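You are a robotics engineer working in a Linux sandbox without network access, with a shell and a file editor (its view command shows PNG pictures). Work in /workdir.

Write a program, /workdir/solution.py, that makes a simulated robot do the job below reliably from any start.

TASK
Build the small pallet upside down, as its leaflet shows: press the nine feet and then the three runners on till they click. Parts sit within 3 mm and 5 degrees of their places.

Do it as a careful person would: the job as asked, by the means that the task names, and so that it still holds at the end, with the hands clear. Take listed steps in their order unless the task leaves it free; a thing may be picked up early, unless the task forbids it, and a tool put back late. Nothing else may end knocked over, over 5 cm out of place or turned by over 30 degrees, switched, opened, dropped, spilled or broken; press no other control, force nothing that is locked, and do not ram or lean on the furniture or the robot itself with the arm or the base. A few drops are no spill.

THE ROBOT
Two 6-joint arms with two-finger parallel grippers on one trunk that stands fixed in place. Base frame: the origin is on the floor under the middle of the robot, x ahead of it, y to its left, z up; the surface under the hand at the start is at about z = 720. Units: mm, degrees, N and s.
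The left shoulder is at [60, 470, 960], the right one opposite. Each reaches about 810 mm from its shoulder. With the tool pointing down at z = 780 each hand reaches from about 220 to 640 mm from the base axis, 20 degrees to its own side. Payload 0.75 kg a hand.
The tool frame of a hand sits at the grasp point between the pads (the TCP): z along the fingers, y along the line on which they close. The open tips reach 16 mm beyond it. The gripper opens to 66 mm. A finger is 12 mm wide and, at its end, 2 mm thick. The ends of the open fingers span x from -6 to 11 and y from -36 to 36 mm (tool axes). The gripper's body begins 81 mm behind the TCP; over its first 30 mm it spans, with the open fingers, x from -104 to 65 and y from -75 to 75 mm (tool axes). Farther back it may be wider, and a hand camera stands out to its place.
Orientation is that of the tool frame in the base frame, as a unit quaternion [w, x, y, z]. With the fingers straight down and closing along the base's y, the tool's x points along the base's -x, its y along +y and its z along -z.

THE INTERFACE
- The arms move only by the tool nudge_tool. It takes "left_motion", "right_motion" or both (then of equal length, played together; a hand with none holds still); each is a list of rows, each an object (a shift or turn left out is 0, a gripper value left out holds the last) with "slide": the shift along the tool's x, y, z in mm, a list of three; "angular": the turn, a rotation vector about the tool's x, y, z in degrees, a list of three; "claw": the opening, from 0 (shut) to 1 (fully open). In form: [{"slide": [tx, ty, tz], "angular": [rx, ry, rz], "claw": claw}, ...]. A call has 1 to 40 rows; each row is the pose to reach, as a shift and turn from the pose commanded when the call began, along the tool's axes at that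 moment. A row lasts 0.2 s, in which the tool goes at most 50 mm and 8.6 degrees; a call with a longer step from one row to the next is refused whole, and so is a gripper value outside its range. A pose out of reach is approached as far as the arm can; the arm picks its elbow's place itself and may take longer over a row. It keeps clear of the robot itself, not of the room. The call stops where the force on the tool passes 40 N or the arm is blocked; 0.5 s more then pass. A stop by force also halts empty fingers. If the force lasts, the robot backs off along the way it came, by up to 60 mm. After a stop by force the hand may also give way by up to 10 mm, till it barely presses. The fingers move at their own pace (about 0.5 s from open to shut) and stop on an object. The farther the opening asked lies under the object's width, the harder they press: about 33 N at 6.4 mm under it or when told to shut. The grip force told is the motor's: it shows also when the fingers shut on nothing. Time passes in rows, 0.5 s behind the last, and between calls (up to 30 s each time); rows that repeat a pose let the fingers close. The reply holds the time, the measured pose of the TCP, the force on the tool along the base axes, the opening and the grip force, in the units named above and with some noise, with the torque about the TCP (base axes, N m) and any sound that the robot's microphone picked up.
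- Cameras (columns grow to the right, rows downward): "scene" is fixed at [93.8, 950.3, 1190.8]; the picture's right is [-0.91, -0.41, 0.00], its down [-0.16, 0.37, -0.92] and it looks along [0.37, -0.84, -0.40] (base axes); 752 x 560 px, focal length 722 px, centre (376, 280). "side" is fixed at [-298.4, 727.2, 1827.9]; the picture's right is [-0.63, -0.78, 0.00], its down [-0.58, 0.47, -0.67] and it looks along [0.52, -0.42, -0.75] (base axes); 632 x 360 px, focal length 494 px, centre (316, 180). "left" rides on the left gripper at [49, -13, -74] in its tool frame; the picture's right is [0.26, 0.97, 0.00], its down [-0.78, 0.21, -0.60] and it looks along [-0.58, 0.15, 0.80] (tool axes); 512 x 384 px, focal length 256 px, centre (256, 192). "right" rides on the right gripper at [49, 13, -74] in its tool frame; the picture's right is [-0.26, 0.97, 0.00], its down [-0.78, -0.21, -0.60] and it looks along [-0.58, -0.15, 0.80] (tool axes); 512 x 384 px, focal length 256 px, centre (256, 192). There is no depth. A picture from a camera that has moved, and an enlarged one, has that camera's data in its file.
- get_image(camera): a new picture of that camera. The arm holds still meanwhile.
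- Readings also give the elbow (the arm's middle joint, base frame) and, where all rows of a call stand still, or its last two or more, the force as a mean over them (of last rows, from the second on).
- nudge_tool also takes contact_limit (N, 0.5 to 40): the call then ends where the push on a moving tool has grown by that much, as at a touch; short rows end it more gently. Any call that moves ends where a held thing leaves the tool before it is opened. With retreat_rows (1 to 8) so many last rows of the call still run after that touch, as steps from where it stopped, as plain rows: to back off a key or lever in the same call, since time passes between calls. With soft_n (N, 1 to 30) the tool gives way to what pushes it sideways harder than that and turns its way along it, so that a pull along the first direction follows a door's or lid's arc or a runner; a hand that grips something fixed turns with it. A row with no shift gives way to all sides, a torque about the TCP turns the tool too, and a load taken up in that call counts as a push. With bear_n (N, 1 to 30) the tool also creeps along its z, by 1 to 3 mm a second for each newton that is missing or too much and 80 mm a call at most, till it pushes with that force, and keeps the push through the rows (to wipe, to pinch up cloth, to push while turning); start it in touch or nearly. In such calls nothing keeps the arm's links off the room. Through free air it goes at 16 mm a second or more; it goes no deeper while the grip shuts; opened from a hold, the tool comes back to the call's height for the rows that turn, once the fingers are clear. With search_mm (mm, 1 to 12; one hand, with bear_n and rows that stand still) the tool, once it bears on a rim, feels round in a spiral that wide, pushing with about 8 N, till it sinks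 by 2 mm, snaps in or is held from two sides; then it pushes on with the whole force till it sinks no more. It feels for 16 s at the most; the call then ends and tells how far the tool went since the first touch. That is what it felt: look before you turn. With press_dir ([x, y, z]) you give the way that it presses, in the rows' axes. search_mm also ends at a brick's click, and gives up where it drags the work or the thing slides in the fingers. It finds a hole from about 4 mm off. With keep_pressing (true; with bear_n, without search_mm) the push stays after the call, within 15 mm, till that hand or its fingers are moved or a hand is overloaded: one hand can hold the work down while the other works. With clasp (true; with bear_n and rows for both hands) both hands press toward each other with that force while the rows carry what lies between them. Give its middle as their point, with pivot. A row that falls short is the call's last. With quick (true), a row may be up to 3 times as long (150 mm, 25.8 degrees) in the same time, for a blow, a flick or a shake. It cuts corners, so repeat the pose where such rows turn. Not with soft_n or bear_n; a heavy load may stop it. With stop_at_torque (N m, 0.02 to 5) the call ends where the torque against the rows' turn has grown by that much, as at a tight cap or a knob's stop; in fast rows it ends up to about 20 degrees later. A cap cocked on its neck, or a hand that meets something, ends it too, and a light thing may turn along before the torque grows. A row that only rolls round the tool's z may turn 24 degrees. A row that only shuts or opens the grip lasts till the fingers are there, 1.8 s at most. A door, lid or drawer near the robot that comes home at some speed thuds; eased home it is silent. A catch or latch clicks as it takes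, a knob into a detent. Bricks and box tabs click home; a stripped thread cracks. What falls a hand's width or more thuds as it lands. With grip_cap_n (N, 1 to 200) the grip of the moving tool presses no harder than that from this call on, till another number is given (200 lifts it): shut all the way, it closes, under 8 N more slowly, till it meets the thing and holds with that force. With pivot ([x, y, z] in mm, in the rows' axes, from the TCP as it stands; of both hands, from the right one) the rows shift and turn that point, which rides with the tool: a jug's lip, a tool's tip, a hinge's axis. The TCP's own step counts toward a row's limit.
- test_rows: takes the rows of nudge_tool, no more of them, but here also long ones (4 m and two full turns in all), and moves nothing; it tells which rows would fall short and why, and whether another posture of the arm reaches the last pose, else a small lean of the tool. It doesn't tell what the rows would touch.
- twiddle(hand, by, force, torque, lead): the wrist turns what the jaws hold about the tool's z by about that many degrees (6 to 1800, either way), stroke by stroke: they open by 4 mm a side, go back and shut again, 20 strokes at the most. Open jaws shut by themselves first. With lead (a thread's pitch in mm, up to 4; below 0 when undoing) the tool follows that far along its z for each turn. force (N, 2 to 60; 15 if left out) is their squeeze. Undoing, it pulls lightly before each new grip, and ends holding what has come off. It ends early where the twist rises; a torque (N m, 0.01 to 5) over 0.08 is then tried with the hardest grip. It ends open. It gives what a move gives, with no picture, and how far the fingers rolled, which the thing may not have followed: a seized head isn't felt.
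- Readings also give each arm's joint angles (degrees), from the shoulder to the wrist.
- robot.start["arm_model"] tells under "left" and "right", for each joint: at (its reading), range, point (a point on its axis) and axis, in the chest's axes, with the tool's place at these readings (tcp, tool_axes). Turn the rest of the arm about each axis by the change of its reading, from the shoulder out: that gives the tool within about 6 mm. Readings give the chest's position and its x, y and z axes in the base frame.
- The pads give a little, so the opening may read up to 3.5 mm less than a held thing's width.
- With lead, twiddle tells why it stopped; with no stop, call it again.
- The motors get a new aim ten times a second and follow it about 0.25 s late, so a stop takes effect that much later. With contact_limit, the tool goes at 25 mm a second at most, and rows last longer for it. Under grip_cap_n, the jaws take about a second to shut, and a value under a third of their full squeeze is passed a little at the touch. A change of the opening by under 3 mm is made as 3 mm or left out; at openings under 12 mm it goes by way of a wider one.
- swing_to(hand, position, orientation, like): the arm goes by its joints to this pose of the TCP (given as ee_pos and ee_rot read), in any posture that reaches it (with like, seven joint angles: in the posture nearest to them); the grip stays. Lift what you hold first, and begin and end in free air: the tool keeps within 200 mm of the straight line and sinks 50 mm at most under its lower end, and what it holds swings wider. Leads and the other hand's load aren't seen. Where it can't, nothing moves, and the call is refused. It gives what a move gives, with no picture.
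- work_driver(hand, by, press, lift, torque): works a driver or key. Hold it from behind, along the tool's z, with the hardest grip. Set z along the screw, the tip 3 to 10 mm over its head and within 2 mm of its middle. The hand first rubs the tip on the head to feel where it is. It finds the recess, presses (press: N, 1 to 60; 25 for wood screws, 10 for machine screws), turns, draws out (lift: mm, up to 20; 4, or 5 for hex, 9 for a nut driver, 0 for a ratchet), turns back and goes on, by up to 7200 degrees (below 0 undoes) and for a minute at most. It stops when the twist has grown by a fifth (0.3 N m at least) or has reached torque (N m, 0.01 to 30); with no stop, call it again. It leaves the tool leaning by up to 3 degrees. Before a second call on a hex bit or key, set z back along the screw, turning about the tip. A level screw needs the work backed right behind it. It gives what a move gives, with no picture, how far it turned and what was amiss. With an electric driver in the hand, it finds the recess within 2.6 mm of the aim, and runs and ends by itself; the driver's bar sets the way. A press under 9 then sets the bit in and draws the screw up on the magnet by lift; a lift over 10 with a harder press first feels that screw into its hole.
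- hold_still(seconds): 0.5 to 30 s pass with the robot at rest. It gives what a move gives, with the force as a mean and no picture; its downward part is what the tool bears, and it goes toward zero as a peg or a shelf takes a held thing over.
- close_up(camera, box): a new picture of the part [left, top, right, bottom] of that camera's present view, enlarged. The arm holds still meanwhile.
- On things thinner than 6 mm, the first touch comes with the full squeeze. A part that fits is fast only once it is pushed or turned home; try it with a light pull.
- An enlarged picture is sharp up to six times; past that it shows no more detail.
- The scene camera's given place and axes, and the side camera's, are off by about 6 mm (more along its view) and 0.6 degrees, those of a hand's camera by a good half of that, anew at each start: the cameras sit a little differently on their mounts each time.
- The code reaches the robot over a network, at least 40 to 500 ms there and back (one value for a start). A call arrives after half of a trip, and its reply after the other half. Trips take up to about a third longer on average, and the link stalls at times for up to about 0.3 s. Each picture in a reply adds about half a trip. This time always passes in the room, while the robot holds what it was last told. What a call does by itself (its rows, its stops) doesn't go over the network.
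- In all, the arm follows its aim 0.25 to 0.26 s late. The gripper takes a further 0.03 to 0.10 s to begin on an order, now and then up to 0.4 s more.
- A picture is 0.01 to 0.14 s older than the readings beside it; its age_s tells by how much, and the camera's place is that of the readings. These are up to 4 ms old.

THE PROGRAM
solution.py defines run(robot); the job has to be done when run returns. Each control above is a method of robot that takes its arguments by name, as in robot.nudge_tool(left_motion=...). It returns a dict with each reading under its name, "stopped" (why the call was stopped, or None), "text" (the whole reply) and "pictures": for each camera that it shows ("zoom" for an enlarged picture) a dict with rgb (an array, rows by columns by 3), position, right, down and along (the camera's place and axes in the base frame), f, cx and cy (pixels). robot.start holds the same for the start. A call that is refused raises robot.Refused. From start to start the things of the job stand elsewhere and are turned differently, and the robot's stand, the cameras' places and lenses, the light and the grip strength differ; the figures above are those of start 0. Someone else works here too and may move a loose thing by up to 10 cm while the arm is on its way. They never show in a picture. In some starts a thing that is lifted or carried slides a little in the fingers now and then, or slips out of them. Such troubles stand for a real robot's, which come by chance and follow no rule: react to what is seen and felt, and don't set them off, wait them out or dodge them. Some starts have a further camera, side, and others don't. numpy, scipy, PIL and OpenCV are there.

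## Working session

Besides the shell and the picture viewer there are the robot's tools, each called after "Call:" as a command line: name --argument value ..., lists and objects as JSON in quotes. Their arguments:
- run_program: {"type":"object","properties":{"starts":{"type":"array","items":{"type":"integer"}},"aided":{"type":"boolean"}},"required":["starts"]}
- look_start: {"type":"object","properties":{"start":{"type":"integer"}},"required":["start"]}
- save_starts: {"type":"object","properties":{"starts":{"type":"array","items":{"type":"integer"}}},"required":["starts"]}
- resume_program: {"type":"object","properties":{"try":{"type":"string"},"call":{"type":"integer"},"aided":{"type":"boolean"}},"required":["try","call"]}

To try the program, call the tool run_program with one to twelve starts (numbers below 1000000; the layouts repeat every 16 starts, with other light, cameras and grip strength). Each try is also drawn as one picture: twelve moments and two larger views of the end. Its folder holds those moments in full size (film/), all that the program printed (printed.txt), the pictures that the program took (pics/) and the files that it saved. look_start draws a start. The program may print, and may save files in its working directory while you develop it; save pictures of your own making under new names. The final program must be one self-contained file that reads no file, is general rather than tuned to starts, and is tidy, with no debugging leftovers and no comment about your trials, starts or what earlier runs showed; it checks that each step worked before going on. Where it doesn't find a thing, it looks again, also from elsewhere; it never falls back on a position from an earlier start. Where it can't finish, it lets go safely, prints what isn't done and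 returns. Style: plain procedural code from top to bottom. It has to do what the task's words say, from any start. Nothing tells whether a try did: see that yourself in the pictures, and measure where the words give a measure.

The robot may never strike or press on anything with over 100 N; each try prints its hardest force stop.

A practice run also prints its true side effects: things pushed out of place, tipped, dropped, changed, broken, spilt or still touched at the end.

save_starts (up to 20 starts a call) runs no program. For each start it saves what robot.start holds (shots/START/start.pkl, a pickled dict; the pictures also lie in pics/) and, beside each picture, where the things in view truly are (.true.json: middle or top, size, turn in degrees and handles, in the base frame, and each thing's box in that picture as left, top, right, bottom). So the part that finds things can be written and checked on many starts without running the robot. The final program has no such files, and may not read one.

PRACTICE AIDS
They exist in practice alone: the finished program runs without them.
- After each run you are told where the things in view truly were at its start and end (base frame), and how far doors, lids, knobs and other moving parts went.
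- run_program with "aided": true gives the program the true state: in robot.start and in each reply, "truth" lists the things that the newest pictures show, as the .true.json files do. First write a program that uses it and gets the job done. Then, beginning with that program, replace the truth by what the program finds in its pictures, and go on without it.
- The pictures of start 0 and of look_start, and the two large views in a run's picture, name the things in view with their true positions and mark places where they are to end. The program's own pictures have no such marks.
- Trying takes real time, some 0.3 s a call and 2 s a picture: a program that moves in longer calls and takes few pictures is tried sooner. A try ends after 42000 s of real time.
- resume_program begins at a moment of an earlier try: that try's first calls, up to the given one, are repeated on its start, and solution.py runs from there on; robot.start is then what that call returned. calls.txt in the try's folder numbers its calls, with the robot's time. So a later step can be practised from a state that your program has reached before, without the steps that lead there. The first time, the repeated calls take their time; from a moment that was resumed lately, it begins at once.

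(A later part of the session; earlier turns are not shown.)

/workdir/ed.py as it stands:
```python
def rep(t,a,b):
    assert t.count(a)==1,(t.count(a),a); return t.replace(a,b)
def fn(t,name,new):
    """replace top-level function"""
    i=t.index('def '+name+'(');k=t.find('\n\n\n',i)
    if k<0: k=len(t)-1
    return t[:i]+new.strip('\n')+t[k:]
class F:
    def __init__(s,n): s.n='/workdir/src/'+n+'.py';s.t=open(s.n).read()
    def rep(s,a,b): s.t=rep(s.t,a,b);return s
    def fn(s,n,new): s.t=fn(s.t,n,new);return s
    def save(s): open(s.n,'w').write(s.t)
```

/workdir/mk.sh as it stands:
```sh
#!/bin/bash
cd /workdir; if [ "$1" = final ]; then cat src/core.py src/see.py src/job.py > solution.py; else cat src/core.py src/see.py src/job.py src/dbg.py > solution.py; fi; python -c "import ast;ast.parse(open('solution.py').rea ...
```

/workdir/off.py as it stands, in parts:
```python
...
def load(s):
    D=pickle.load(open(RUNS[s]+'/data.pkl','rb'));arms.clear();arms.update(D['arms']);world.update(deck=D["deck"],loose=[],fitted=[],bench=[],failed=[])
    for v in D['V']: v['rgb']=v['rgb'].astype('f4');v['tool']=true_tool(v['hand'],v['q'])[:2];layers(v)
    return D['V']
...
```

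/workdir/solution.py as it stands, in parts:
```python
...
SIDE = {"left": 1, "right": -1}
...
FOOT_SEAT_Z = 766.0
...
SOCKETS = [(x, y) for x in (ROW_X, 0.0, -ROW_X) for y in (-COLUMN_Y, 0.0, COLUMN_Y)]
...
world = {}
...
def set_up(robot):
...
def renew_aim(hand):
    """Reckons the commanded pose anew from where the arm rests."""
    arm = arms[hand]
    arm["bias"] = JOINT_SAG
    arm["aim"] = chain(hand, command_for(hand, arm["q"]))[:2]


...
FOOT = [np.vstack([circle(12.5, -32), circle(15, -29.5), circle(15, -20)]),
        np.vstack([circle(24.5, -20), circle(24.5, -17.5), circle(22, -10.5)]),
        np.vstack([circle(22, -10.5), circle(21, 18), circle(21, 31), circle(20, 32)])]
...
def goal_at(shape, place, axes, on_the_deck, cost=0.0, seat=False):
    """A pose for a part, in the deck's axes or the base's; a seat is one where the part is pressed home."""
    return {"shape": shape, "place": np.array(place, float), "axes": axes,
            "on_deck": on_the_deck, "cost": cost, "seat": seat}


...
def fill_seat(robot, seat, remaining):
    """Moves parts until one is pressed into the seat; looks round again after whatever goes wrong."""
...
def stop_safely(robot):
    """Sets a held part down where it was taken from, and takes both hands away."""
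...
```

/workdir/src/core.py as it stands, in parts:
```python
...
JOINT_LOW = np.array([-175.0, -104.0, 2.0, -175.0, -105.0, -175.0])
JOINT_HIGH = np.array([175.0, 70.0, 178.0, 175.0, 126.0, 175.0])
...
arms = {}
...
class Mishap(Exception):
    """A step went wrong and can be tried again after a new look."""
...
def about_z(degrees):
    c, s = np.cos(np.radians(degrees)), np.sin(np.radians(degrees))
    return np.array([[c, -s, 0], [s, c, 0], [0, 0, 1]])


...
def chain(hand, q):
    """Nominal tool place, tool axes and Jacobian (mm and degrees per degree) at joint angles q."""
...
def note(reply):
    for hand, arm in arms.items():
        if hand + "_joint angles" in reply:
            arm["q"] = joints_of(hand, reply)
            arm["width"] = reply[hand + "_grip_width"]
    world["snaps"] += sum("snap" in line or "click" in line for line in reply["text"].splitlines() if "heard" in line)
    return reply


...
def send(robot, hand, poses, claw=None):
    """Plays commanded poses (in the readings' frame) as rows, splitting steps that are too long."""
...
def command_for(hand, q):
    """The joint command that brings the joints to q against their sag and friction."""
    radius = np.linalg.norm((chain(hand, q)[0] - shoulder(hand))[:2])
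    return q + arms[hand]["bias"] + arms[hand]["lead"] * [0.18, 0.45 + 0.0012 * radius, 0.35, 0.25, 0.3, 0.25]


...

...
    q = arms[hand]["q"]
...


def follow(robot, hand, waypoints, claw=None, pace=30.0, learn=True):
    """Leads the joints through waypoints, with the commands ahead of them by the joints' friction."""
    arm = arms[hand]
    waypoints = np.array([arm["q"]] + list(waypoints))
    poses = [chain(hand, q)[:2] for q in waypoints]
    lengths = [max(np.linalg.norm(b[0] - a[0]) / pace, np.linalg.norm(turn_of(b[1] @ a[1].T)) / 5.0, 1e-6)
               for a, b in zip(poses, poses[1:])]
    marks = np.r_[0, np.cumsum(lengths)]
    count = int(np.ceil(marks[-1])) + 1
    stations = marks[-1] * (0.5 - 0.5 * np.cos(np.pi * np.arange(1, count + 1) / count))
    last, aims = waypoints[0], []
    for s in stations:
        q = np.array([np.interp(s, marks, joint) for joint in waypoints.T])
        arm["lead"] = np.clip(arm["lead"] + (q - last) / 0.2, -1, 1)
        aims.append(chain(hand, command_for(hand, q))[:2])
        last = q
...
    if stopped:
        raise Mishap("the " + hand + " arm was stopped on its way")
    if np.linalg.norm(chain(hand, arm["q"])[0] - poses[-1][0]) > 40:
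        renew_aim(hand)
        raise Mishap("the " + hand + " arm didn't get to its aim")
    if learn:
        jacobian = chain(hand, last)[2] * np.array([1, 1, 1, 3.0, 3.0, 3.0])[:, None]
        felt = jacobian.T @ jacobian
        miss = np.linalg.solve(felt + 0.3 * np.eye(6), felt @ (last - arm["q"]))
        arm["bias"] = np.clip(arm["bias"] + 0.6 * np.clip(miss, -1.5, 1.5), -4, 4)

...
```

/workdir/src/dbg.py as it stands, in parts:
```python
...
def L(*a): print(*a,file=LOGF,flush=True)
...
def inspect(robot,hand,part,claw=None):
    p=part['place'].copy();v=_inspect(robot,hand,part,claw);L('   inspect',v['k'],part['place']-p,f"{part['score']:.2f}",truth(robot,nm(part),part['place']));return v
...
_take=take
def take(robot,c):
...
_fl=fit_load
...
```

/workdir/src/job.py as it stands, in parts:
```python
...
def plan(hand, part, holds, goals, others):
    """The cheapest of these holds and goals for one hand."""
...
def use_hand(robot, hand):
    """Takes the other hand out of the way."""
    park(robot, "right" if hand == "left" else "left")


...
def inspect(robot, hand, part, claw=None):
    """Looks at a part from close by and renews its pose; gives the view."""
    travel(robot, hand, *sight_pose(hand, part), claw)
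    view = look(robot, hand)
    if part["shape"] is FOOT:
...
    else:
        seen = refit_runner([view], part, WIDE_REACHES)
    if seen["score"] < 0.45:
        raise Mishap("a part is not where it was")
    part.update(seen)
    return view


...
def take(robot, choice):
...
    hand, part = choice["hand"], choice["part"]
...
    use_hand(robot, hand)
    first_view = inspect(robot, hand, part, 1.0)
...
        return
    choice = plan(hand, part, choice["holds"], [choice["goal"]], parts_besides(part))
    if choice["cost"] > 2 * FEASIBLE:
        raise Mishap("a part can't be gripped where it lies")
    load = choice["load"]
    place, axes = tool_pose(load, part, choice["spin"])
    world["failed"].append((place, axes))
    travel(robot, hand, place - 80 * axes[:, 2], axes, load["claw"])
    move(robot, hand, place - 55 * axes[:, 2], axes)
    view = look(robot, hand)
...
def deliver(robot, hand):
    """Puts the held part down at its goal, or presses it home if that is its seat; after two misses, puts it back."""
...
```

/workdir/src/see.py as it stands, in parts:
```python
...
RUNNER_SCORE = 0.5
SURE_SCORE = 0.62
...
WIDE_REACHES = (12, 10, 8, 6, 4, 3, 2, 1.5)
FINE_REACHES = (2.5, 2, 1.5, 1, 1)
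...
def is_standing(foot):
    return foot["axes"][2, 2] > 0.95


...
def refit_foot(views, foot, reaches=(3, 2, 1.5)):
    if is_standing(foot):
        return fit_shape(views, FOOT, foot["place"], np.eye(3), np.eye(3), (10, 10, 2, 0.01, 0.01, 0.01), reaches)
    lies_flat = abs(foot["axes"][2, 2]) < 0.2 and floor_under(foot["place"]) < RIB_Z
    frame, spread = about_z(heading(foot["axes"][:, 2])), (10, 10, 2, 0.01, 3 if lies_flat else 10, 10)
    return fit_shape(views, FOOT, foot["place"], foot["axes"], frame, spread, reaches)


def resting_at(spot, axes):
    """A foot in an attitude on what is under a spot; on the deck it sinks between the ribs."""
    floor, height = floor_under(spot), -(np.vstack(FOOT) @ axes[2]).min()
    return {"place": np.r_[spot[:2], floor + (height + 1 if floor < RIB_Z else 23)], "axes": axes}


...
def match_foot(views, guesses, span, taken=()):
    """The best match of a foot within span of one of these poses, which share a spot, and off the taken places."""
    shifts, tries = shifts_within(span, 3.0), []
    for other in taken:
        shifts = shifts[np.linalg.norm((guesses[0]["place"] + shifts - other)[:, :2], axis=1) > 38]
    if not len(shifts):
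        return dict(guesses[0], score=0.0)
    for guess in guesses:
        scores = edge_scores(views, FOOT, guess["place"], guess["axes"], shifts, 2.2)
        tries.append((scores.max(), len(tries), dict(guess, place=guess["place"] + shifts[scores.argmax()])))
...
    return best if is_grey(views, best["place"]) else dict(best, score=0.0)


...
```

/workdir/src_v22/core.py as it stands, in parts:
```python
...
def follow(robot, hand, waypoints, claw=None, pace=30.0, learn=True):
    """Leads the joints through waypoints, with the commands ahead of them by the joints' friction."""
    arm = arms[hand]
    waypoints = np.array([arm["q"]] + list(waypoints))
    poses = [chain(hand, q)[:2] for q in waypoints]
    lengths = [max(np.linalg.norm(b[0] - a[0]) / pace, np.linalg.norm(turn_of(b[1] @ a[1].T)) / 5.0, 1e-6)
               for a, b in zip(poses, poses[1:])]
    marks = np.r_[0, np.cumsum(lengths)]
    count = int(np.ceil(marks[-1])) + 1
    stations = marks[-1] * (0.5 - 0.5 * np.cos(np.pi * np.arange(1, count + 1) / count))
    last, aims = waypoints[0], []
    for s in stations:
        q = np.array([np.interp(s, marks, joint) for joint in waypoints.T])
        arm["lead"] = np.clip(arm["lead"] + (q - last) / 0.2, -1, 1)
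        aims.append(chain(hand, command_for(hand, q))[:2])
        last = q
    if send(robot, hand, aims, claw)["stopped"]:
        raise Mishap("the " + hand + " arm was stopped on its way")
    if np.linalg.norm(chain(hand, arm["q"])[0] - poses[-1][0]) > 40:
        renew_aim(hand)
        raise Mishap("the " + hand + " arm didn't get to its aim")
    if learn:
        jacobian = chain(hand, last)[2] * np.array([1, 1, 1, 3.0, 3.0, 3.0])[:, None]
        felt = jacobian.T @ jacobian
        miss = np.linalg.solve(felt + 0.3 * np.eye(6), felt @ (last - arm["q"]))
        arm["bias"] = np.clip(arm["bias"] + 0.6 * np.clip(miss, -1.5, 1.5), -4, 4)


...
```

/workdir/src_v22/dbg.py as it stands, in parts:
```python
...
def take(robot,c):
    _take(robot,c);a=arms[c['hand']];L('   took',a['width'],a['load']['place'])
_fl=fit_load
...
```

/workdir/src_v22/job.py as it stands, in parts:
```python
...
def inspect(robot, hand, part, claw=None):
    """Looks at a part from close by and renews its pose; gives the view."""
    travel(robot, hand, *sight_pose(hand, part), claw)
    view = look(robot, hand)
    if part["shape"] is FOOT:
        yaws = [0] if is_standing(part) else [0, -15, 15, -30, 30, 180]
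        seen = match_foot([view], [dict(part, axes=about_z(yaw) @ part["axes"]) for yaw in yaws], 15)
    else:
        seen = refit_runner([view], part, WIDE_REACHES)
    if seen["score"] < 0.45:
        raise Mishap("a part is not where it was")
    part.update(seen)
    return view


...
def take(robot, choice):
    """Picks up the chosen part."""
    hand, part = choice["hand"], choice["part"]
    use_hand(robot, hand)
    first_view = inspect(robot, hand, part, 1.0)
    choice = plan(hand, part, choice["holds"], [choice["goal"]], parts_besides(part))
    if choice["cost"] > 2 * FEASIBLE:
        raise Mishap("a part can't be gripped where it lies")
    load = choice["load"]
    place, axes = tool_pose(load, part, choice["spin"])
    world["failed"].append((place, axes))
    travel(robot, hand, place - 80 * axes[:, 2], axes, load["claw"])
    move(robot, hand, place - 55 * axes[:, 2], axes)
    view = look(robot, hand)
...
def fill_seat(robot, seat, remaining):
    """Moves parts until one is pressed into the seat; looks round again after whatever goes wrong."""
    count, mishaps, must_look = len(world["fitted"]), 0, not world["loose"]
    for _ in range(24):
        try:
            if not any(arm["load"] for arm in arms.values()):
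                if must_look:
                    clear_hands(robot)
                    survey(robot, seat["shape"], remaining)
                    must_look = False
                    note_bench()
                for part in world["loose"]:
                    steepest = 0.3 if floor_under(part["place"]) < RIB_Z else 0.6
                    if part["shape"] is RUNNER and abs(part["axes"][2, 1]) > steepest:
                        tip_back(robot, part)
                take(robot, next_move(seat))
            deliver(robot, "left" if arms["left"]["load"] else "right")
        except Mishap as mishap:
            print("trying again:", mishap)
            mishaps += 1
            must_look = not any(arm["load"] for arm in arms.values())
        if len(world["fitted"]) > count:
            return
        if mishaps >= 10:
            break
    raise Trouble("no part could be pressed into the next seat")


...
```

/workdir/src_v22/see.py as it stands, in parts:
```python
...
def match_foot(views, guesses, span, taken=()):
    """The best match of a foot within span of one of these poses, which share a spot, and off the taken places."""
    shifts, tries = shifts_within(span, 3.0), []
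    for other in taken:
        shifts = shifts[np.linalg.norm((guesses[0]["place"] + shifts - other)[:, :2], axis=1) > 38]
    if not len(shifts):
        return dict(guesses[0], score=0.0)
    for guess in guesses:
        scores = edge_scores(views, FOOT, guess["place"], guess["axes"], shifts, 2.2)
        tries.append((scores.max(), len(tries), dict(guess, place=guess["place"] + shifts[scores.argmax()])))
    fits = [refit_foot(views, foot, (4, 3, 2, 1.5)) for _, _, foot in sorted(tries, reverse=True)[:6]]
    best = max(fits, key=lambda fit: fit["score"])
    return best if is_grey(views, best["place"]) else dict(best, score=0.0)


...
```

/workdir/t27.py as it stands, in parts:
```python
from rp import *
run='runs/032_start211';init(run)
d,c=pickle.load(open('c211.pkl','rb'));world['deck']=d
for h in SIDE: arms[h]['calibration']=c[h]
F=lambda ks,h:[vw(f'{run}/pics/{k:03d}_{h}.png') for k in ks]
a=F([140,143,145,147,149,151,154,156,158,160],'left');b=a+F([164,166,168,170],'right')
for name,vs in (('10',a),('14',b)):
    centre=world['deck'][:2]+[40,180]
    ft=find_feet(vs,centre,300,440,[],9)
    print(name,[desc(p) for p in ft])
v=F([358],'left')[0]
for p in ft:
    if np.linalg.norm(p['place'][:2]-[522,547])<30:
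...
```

```bash
cd /workdir && python - <<'E'
from ed import *
F('see').rep('''    fits = [refit_foot(views, foot, (4, 3, 2, 1.5)) for _, _, foot in sorted(tries, reverse=True)[:6]]
    best = max(fits, key=lambda fit: fit["score"])
''','''    fits = [refit_foot(views, foot, (4, 3, 2, 1.5)) for _, _, foot in tries[:1] + sorted(tries[1:], reverse=True)[:6]]
    best = max(fits, key=lambda fit: fit["score"] - UPSIDE_DOWN_DOUBT * (fit["axes"][2, 2] < -0.9))
''').rep('''SURE_SCORE = 0.62
''','''SURE_SCORE = 0.62
UPSIDE_DOWN_DOUBT = 0.15
''').save()
F('job').rep('''        yaws = [0] if is_standing(part) else [0, -15, 15, -30, 30, 180]
        seen = match_foot([view], [dict(part, axes=about_z(yaw) @ part["axes"]) for yaw in yaws], 15)
''','''        guesses = [part]
        if not is_standing(part):
            guesses = [resting_at(part["place"], np.eye(3))]
            guesses += [dict(part, axes=about_z(yaw) @ part["axes"]) for yaw in (0, -15, 15, -30, 30, 180)]
        seen = match_foot([view], guesses, 15)
''').rep('''    """Picks up the chosen part."""
    hand, part = choice["hand"], choice["part"]
    use_hand(robot, hand)
    first_view = inspect(robot, hand, part, 1.0)
''','''    """Picks up the chosen part, unless a close look shows that it needs another plan."""
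    hand, part = choice["hand"], choice["part"]
    seemed_standing = is_standing(part)
    use_hand(robot, hand)
    first_view = inspect(robot, hand, part, 1.0)
    if is_standing(part) != seemed_standing:
        return
''').rep('''            deliver(robot, "left" if arms["left"]["load"] else "right")
''','''            for hand, arm in arms.items():
                if arm["load"]:
                    deliver(robot, hand)
''').save()
F('core').rep('''def follow(robot, hand, waypoints''','''def leave_joint_ends(robot, hand):
    """Lifts the hand a little by its shoulder and takes all joints off their ends."""
    q = arms[hand]["q"]
    free = np.clip(q - [0, 4, 0, 0, 0, 0], JOINT_LOW + 7, JOINT_HIGH - 7)
    send(robot, hand, [chain(hand, command_for(hand, q + share * (free - q)))[:2] for share in np.arange(1, 9) / 8])


def follow(robot, hand, waypoints''').rep('''    if send(robot, hand, aims, claw)["stopped"]:
        raise Mishap("the " + hand + " arm was stopped on its way")
''','''    stopped = send(robot, hand, aims, claw)["stopped"]
    if stopped == "out of reach":
        leave_joint_ends(robot, hand)
    if stopped:
        raise Mishap("the " + hand + " arm was stopped on its way")
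''').save()
F('dbg').rep("""_take(robot,c);a=arms[c['hand']];L('   took',a['width'],a['load']['place'])""","""_take(robot,c);a=arms[c['hand']];L('   took',a['width'],a['load'] and a['load']['place'])""").save()
E
./mk.sh final; time python t27.py; cat src/scen3.py; grep -l "out of reach" runs/0[23]*/log.txt
```

```text
10 ['[519. 471. 755.] t0 0.87', '[397.  68. 761.] t0 0.86', '[429. 397. 756.] t0 0.81', '[517. 395. 756.] t0 0.81', '[342. 475. 757.] t0 0.79', '[431. 473. 756.] t0 0.76', '[522. 546. 757.] t0 0.72', '[344. 551. 757.] t0 0.71', '[432. 550. 756.] t0 0.62']
14 ['[395.  70. 763.] t0 0.87', '[517. 395. 755.] t0 0.84', '[429. 397. 755.] t0 0.80', '[342. 476. 754.] t0 0.78', '[519. 471. 755.] t0 0.77', '[431. 473. 755.] t0 0.70', '[432. 550. 754.] t0 0.65', '[345. 552. 754.] t0 0.64', '[521. 548. 755.] t0 0.67']
[521. 548. 755.] t0 0.67 -> [521. 546. 758.] t0 0.73
[521. 546. 758.] t0 0.73

SC={'n':0}
_take3=take
def take(robot,c):
    _take3(robot,c);ld=arms[c['hand']]['load'];SC['n']+=1
    key=(ld['shape'] is FOOT,bool(floor_under(tool(c['hand'])[0])<RIB_Z),bool(is_standing(c['part'])))
    k=SC.get(key,0);SC[key]=k+1
    if k<2: ld['tries']=3-k;L('SCENARIO tries',key,ld['tries'])
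_sd=set_down
def set_down(robot,hand):
    n=DBG['n'];ld=arms[hand]['load'];_sd(robot,hand);L('   set down calls',DBG['n']-n,truth(robot,nm(ld),part_at(ld['origin'])['place']))
runs/025_start107/log.txt
real	1m51.507s
user	1m46.014s
sys	0m0.276s
```

```bash
cd /workdir && python - <<'E'
import pickle
d,c=pickle.load(open('c211.pkl','rb'))
open('src/scen4.py','w').write(f'''

def run(robot):
    robot.start["pictures"]={{h:robot.get_image(camera=h)["pictures"][h] for h in SIDE}}
    set_up(robot)
    world["deck"]=np.array({d.tolist()})
    arms["left"]["calibration"]=np.array({c['left'].tolist()});arms["right"]["calibration"]=np.array({c['right'].tolist()})
    for h in SIDE: renew_aim(h)
    seats = [goal_at(FOOT, [x, y, FOOT_SEAT_Z], np.eye(3), True, seat=True) for x, y in SOCKETS]
    world["fitted"]=seats[:6]+seats[7:]
    fill_seat(robot,seats[6],1)
    stop_safely(robot)
    print("done",len(world["fitted"]))
''')
E
./mk.sh; cat src/scen4.py >> solution.py; grep -B3 -A6 "out of reach" runs/025_start107/log.txt | cut -c1-220 | head -40
```

```text
   refit [45, 46] [ 2.4  1.  -9.5] 0.61
   refit [46] [-9.2 -0.8 -0.1] 0.83
!!! MISHAP a part has moved call~ 171 view 46 t 1073.9
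      >> 173 ['right hand out of reach, approached as far as the arm can: row 4 (row 4: joint 2 at its end (1 is at the shoulder); short by 3.0 mm and 2.0 degrees)']
   RENEW right [ 0.3 -1.5  1.8  0.2 -0.9  0.6]
!!! MISHAP the right arm was stopped on its way call~ 173 view 46 t 1078.1
survey views 47 49 expected 1 ['[ 506. -242.  746.] t49 0.93']
   settle 1 [-1.3 -0.3 -2.3 -0.4  0.2  0.1] q [30. 43. 73.  3. 64. 23.] reach 520
   settle 1 [-1.4  1.5 -0.4  0.3 -0.   0.2] q [30. 46. 74.  4. 58. 22.] reach 517
!!! MISHAP a runner had to be tipped back onto its pegs call~ 182 view 48 t 1101.3
```

Call:
resume_program --try "032_start211" --call 364

```text
start 211: the program crashed; ended at 999 s after 159 calls; force stops 0; side effects: pallet foot is still touched; picture: runs/035_start211/film.png
truly, at the start (base frame, mm): pallet deck middle [445.0, 130.0, 733.0], turned -90.0 degrees; pallet foot middle [336.0, 549.0, 756.0], turned -91.0 degrees; pallet foot middle [335.0, 473.0, 756.0], turned -91.0 degrees; pallet foot middle [333.0, 397.0, 756.0], turned -91.0 degrees; pallet foot middle [424.0, 547.0, 756.0], turned -91.0 degrees; pallet foot middle [422.0, 471.0, 756.0], turned -91.0 degrees; pallet foot middle [421.0, 395.0, 756.0], turned -91.0 degrees; pallet foot middle [512.0, 545.0, 756.0], turned -91.0 degrees; pallet foot middle [510.0, 469.0, 756.0], turned -91.0 degrees; pallet foot middle [509.0, 393.0, 756.0], turned -91.0 degrees; pallet runner middle [452.0, -170.0, 737.0], turned -103.0 degrees; pallet runner middle [435.0, -246.0, 737.0], turned -103.0 degrees; pallet runner middle [417.0, -322.0, 737.0], turned -103.0 degrees; foot tray middle [422.0, 471.0, 725.0], turned -91.0 degrees; runner tray middle [435.0, -246.0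, 724.0], turned -103.0 degrees
truly, at the end (base frame, mm): pallet deck middle [452.0, 116.0, 733.0], turned -87.0 degrees; pallet foot middle [561.0, 290.0, 766.0], turned -128.0 degrees; pallet foot middle [570.0, 122.0, 766.0], turned -178.0 degrees; pallet foot middle [578.0, -46.0, 766.0], turned 161.0 degrees; pallet foot middle [443.0, 283.0, 766.0], turned -118.0 degrees; pallet foot middle [452.0, 116.0, 766.0], turned -138.0 degrees; pallet foot middle [460.0, -52.0, 766.0], turned 161.0 degrees; pallet foot middle [340.0, -54.0, 823.0], turned -131.0 degrees; pallet foot middle [334.0, 109.0, 766.0], turned -168.0 degrees; pallet foot middle [343.0, -58.0, 766.0], turned -178.0 degrees; pallet runner middle [452.0, -170.0, 737.0], turned -103.0 degrees; pallet runner middle [435.0, -246.0, 737.0], turned -103.0 degrees; pallet runner middle [417.0, -322.0, 737.0], turned -103.0 degrees; runner tray middle [435.0, -246.0, 724.0], turned -103.0 degrees; left full carton flap middle [534.0, -555.0, 1122.0], turned to 243.0 degrees (shut 0.0, open 190.0)
truly, parts that move: left full carton flap turns from 0 (shut) to 190 (open) degrees: 243 at the start, 243 to 243 on the way, 243 at the end; barcode reader clear key slides from 0 (shut) to 2 (open) mm: -0 at the start, -0 to -0 on the way, -0 at the end
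trying again: something is in the way of the left hand
trying again: something is in the way of the left hand
trying again: a part has been put back
trying again: something is in the way of the left hand
trying again: something is in the way of the left hand
trying again: a part has been put back
trying again: something is in the way of the left hand
trying again: something is in the way of the left hand
trying again: a part has been put back
trying again: something is in the way of the left hand
Traceback (most recent call last):
  File "solution.py", line 1658, in run
    fill_seat(robot,seats[6],1)
    ~~~~~~~~~^^^^^^^^^^^^^^^^^^
  File "solution.py", line 1509, in fill_seat
    raise Trouble("no part could be pressed into the next seat")
<run_path>.Trouble: no part could be pressed into the next seat
```

```bash
cd /workdir && head -20 runs/035_start211/log.txt | cut -c1-220; sed -i 's/seats\[:6\]+seats\[7:\]/seats[:8]/; s/seats\[6\],1/seats[8],1/' src/scen4.py; ./mk.sh; cat src/scen4.py >> solution.py
```

```text
   RENEW left [ 0.  -0.6  0.1  0.  -0.3  0. ]
   RENEW right [ 0.  -0.6  0.1  0.  -0.3  0. ]
   spring [-0.1 -0.7 -0.1]
survey views 0 6 expected 1 ['[523. 547. 758.] t0 0.84']
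t=733.1 call~14 SEAT 8 left [523.4 546.9 757.5] -> [-118.4 -168.   766. ] seat=True cost 5 tilt 10 cpu 0.1
   inspect 6 [-0.8 -0.2  0.3] 0.72 
   refit [6, 7] [-0.  -0.1 -0.7] 0.73
   refit [7] [-0.5 -0.2  0.2] 0.61
   settle 1 [ 0.6 -0.5 -0.2  0.   0.2 -0.1] q [-9. 34. 99.  0. 39. -3.] reach 434
   took 44.3 [ 3.6  0.  13. ]
   load 8 [-3.9 -0.2  2.1] [ 0.4 13.2  0.1] 0.64
   deck True [2.4 0.7 0.4] (123, 9, 0.98)
!!! MISHAP something is in the way of the left hand call~ 26 view 8 t 766.8
   load 9 [ 0.3 -0.  -0.4] [ 0. -0. -0.] 0.61
   deck True [ 1.4 -4.4  0.7] (115, 19, 0.95)
!!! MISHAP something is in the way of the left hand call~ 32 view 9 t 773.8
   load 10 [ 2.2 -0.3 -1.7] [0.1 0.1 0. ] 0.79
   settle 1 [ 0.2  1.   0.6  0.1 -0.4  0.2] q [ -3.  27. 108. -29.  32.  57.] reach 403
   load 11 [ 0.1  0.  -0.2] [ 0.1  0.  -0. ] 0.76
   settle 1 [-0.3 -0.5  0.  -0.1  0.1  0. ] q [ -3.  29. 108. -31.  30.  59.] reach 402
```

Call:
resume_program --try "032_start211" --call 366

```text
start 211: the program ran to its end; ended at 789 s after 45 calls; force stops 0; side effects: none; picture: runs/036_start211/film.png
truly, at the start (base frame, mm): pallet deck middle [445.0, 130.0, 733.0], turned -90.0 degrees; pallet foot middle [336.0, 549.0, 756.0], turned -91.0 degrees; pallet foot middle [335.0, 473.0, 756.0], turned -91.0 degrees; pallet foot middle [333.0, 397.0, 756.0], turned -91.0 degrees; pallet foot middle [424.0, 547.0, 756.0], turned -91.0 degrees; pallet foot middle [422.0, 471.0, 756.0], turned -91.0 degrees; pallet foot middle [421.0, 395.0, 756.0], turned -91.0 degrees; pallet foot middle [512.0, 545.0, 756.0], turned -91.0 degrees; pallet foot middle [510.0, 469.0, 756.0], turned -91.0 degrees; pallet foot middle [509.0, 393.0, 756.0], turned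 -91.0 degrees; pallet runner middle [452.0, -170.0, 737.0], turned -103.0 degrees; pallet runner middle [435.0, -246.0, 737.0], turned -103.0 degrees; pallet runner middle [417.0, -322.0, 737.0], turned -103.0 degrees; foot tray middle [422.0, 471.0, 725.0], turned -91.0 degrees; runner tray middle [435.0, -246.0, 724.0], turned -103.0 degrees
truly, at the end (base frame, mm): pallet deck middle [447.0, 131.0, 733.0], turned -90.0 degrees; pallet foot middle [565.0, 299.0, 766.0], turned -131.0 degrees; pallet foot middle [565.0, 131.0, 766.0], turned 179.0 degrees; pallet foot middle [566.0, -37.0, 766.0], turned 159.0 degrees; pallet foot middle [447.0, 299.0, 766.0], turned -121.0 degrees; pallet foot middle [447.0, 131.0, 766.0], turned -141.0 degrees; pallet foot middle [448.0, -37.0, 766.0], turned 159.0 degrees; pallet foot middle [329.0, 298.0, 766.0], turned -131.0 degrees; pallet foot middle [329.0, 130.0, 766.0], turned -171.0 degrees; pallet foot middle [330.0, -38.0, 766.0], turned 179.0 degrees; pallet runner middle [452.0, -170.0, 737.0], turned -103.0 degrees; pallet runner middle [435.0, -246.0, 737.0], turned -103.0 degrees; pallet runner middle [417.0, -322.0, 737.0], turned -103.0 degrees; foot tray middle [423.0, 471.0, 725.0], turned -92.0 degrees; left full carton flap middle [534.0, -555.0, 1122.0], turned to 243.0 degrees (shut 0.0, open 190.0); runner tray middle [435.0, -246.0, 724.0], turned -103.0 degrees
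truly, parts that move: left full carton flap turns from 0 (shut) to 190 (open) degrees: 243 at the start, 243 to 243 on the way, 243 at the end; barcode reader clear key slides from 0 (shut) to 2 (open) mm: -0 at the start, -0 to -0 on the way, -0 at the end
trying again: the left arm was stopped on its way
trying again: the left arm was stopped on its way
done 9
```

```bash
cd /workdir && ./mk.sh && rm -rf runs/03[0-1]*/pics runs/03[3-6]*/pics && mkdir -p src_v23 && cp src/*.py src_v23/
```

```text
(no output)
```

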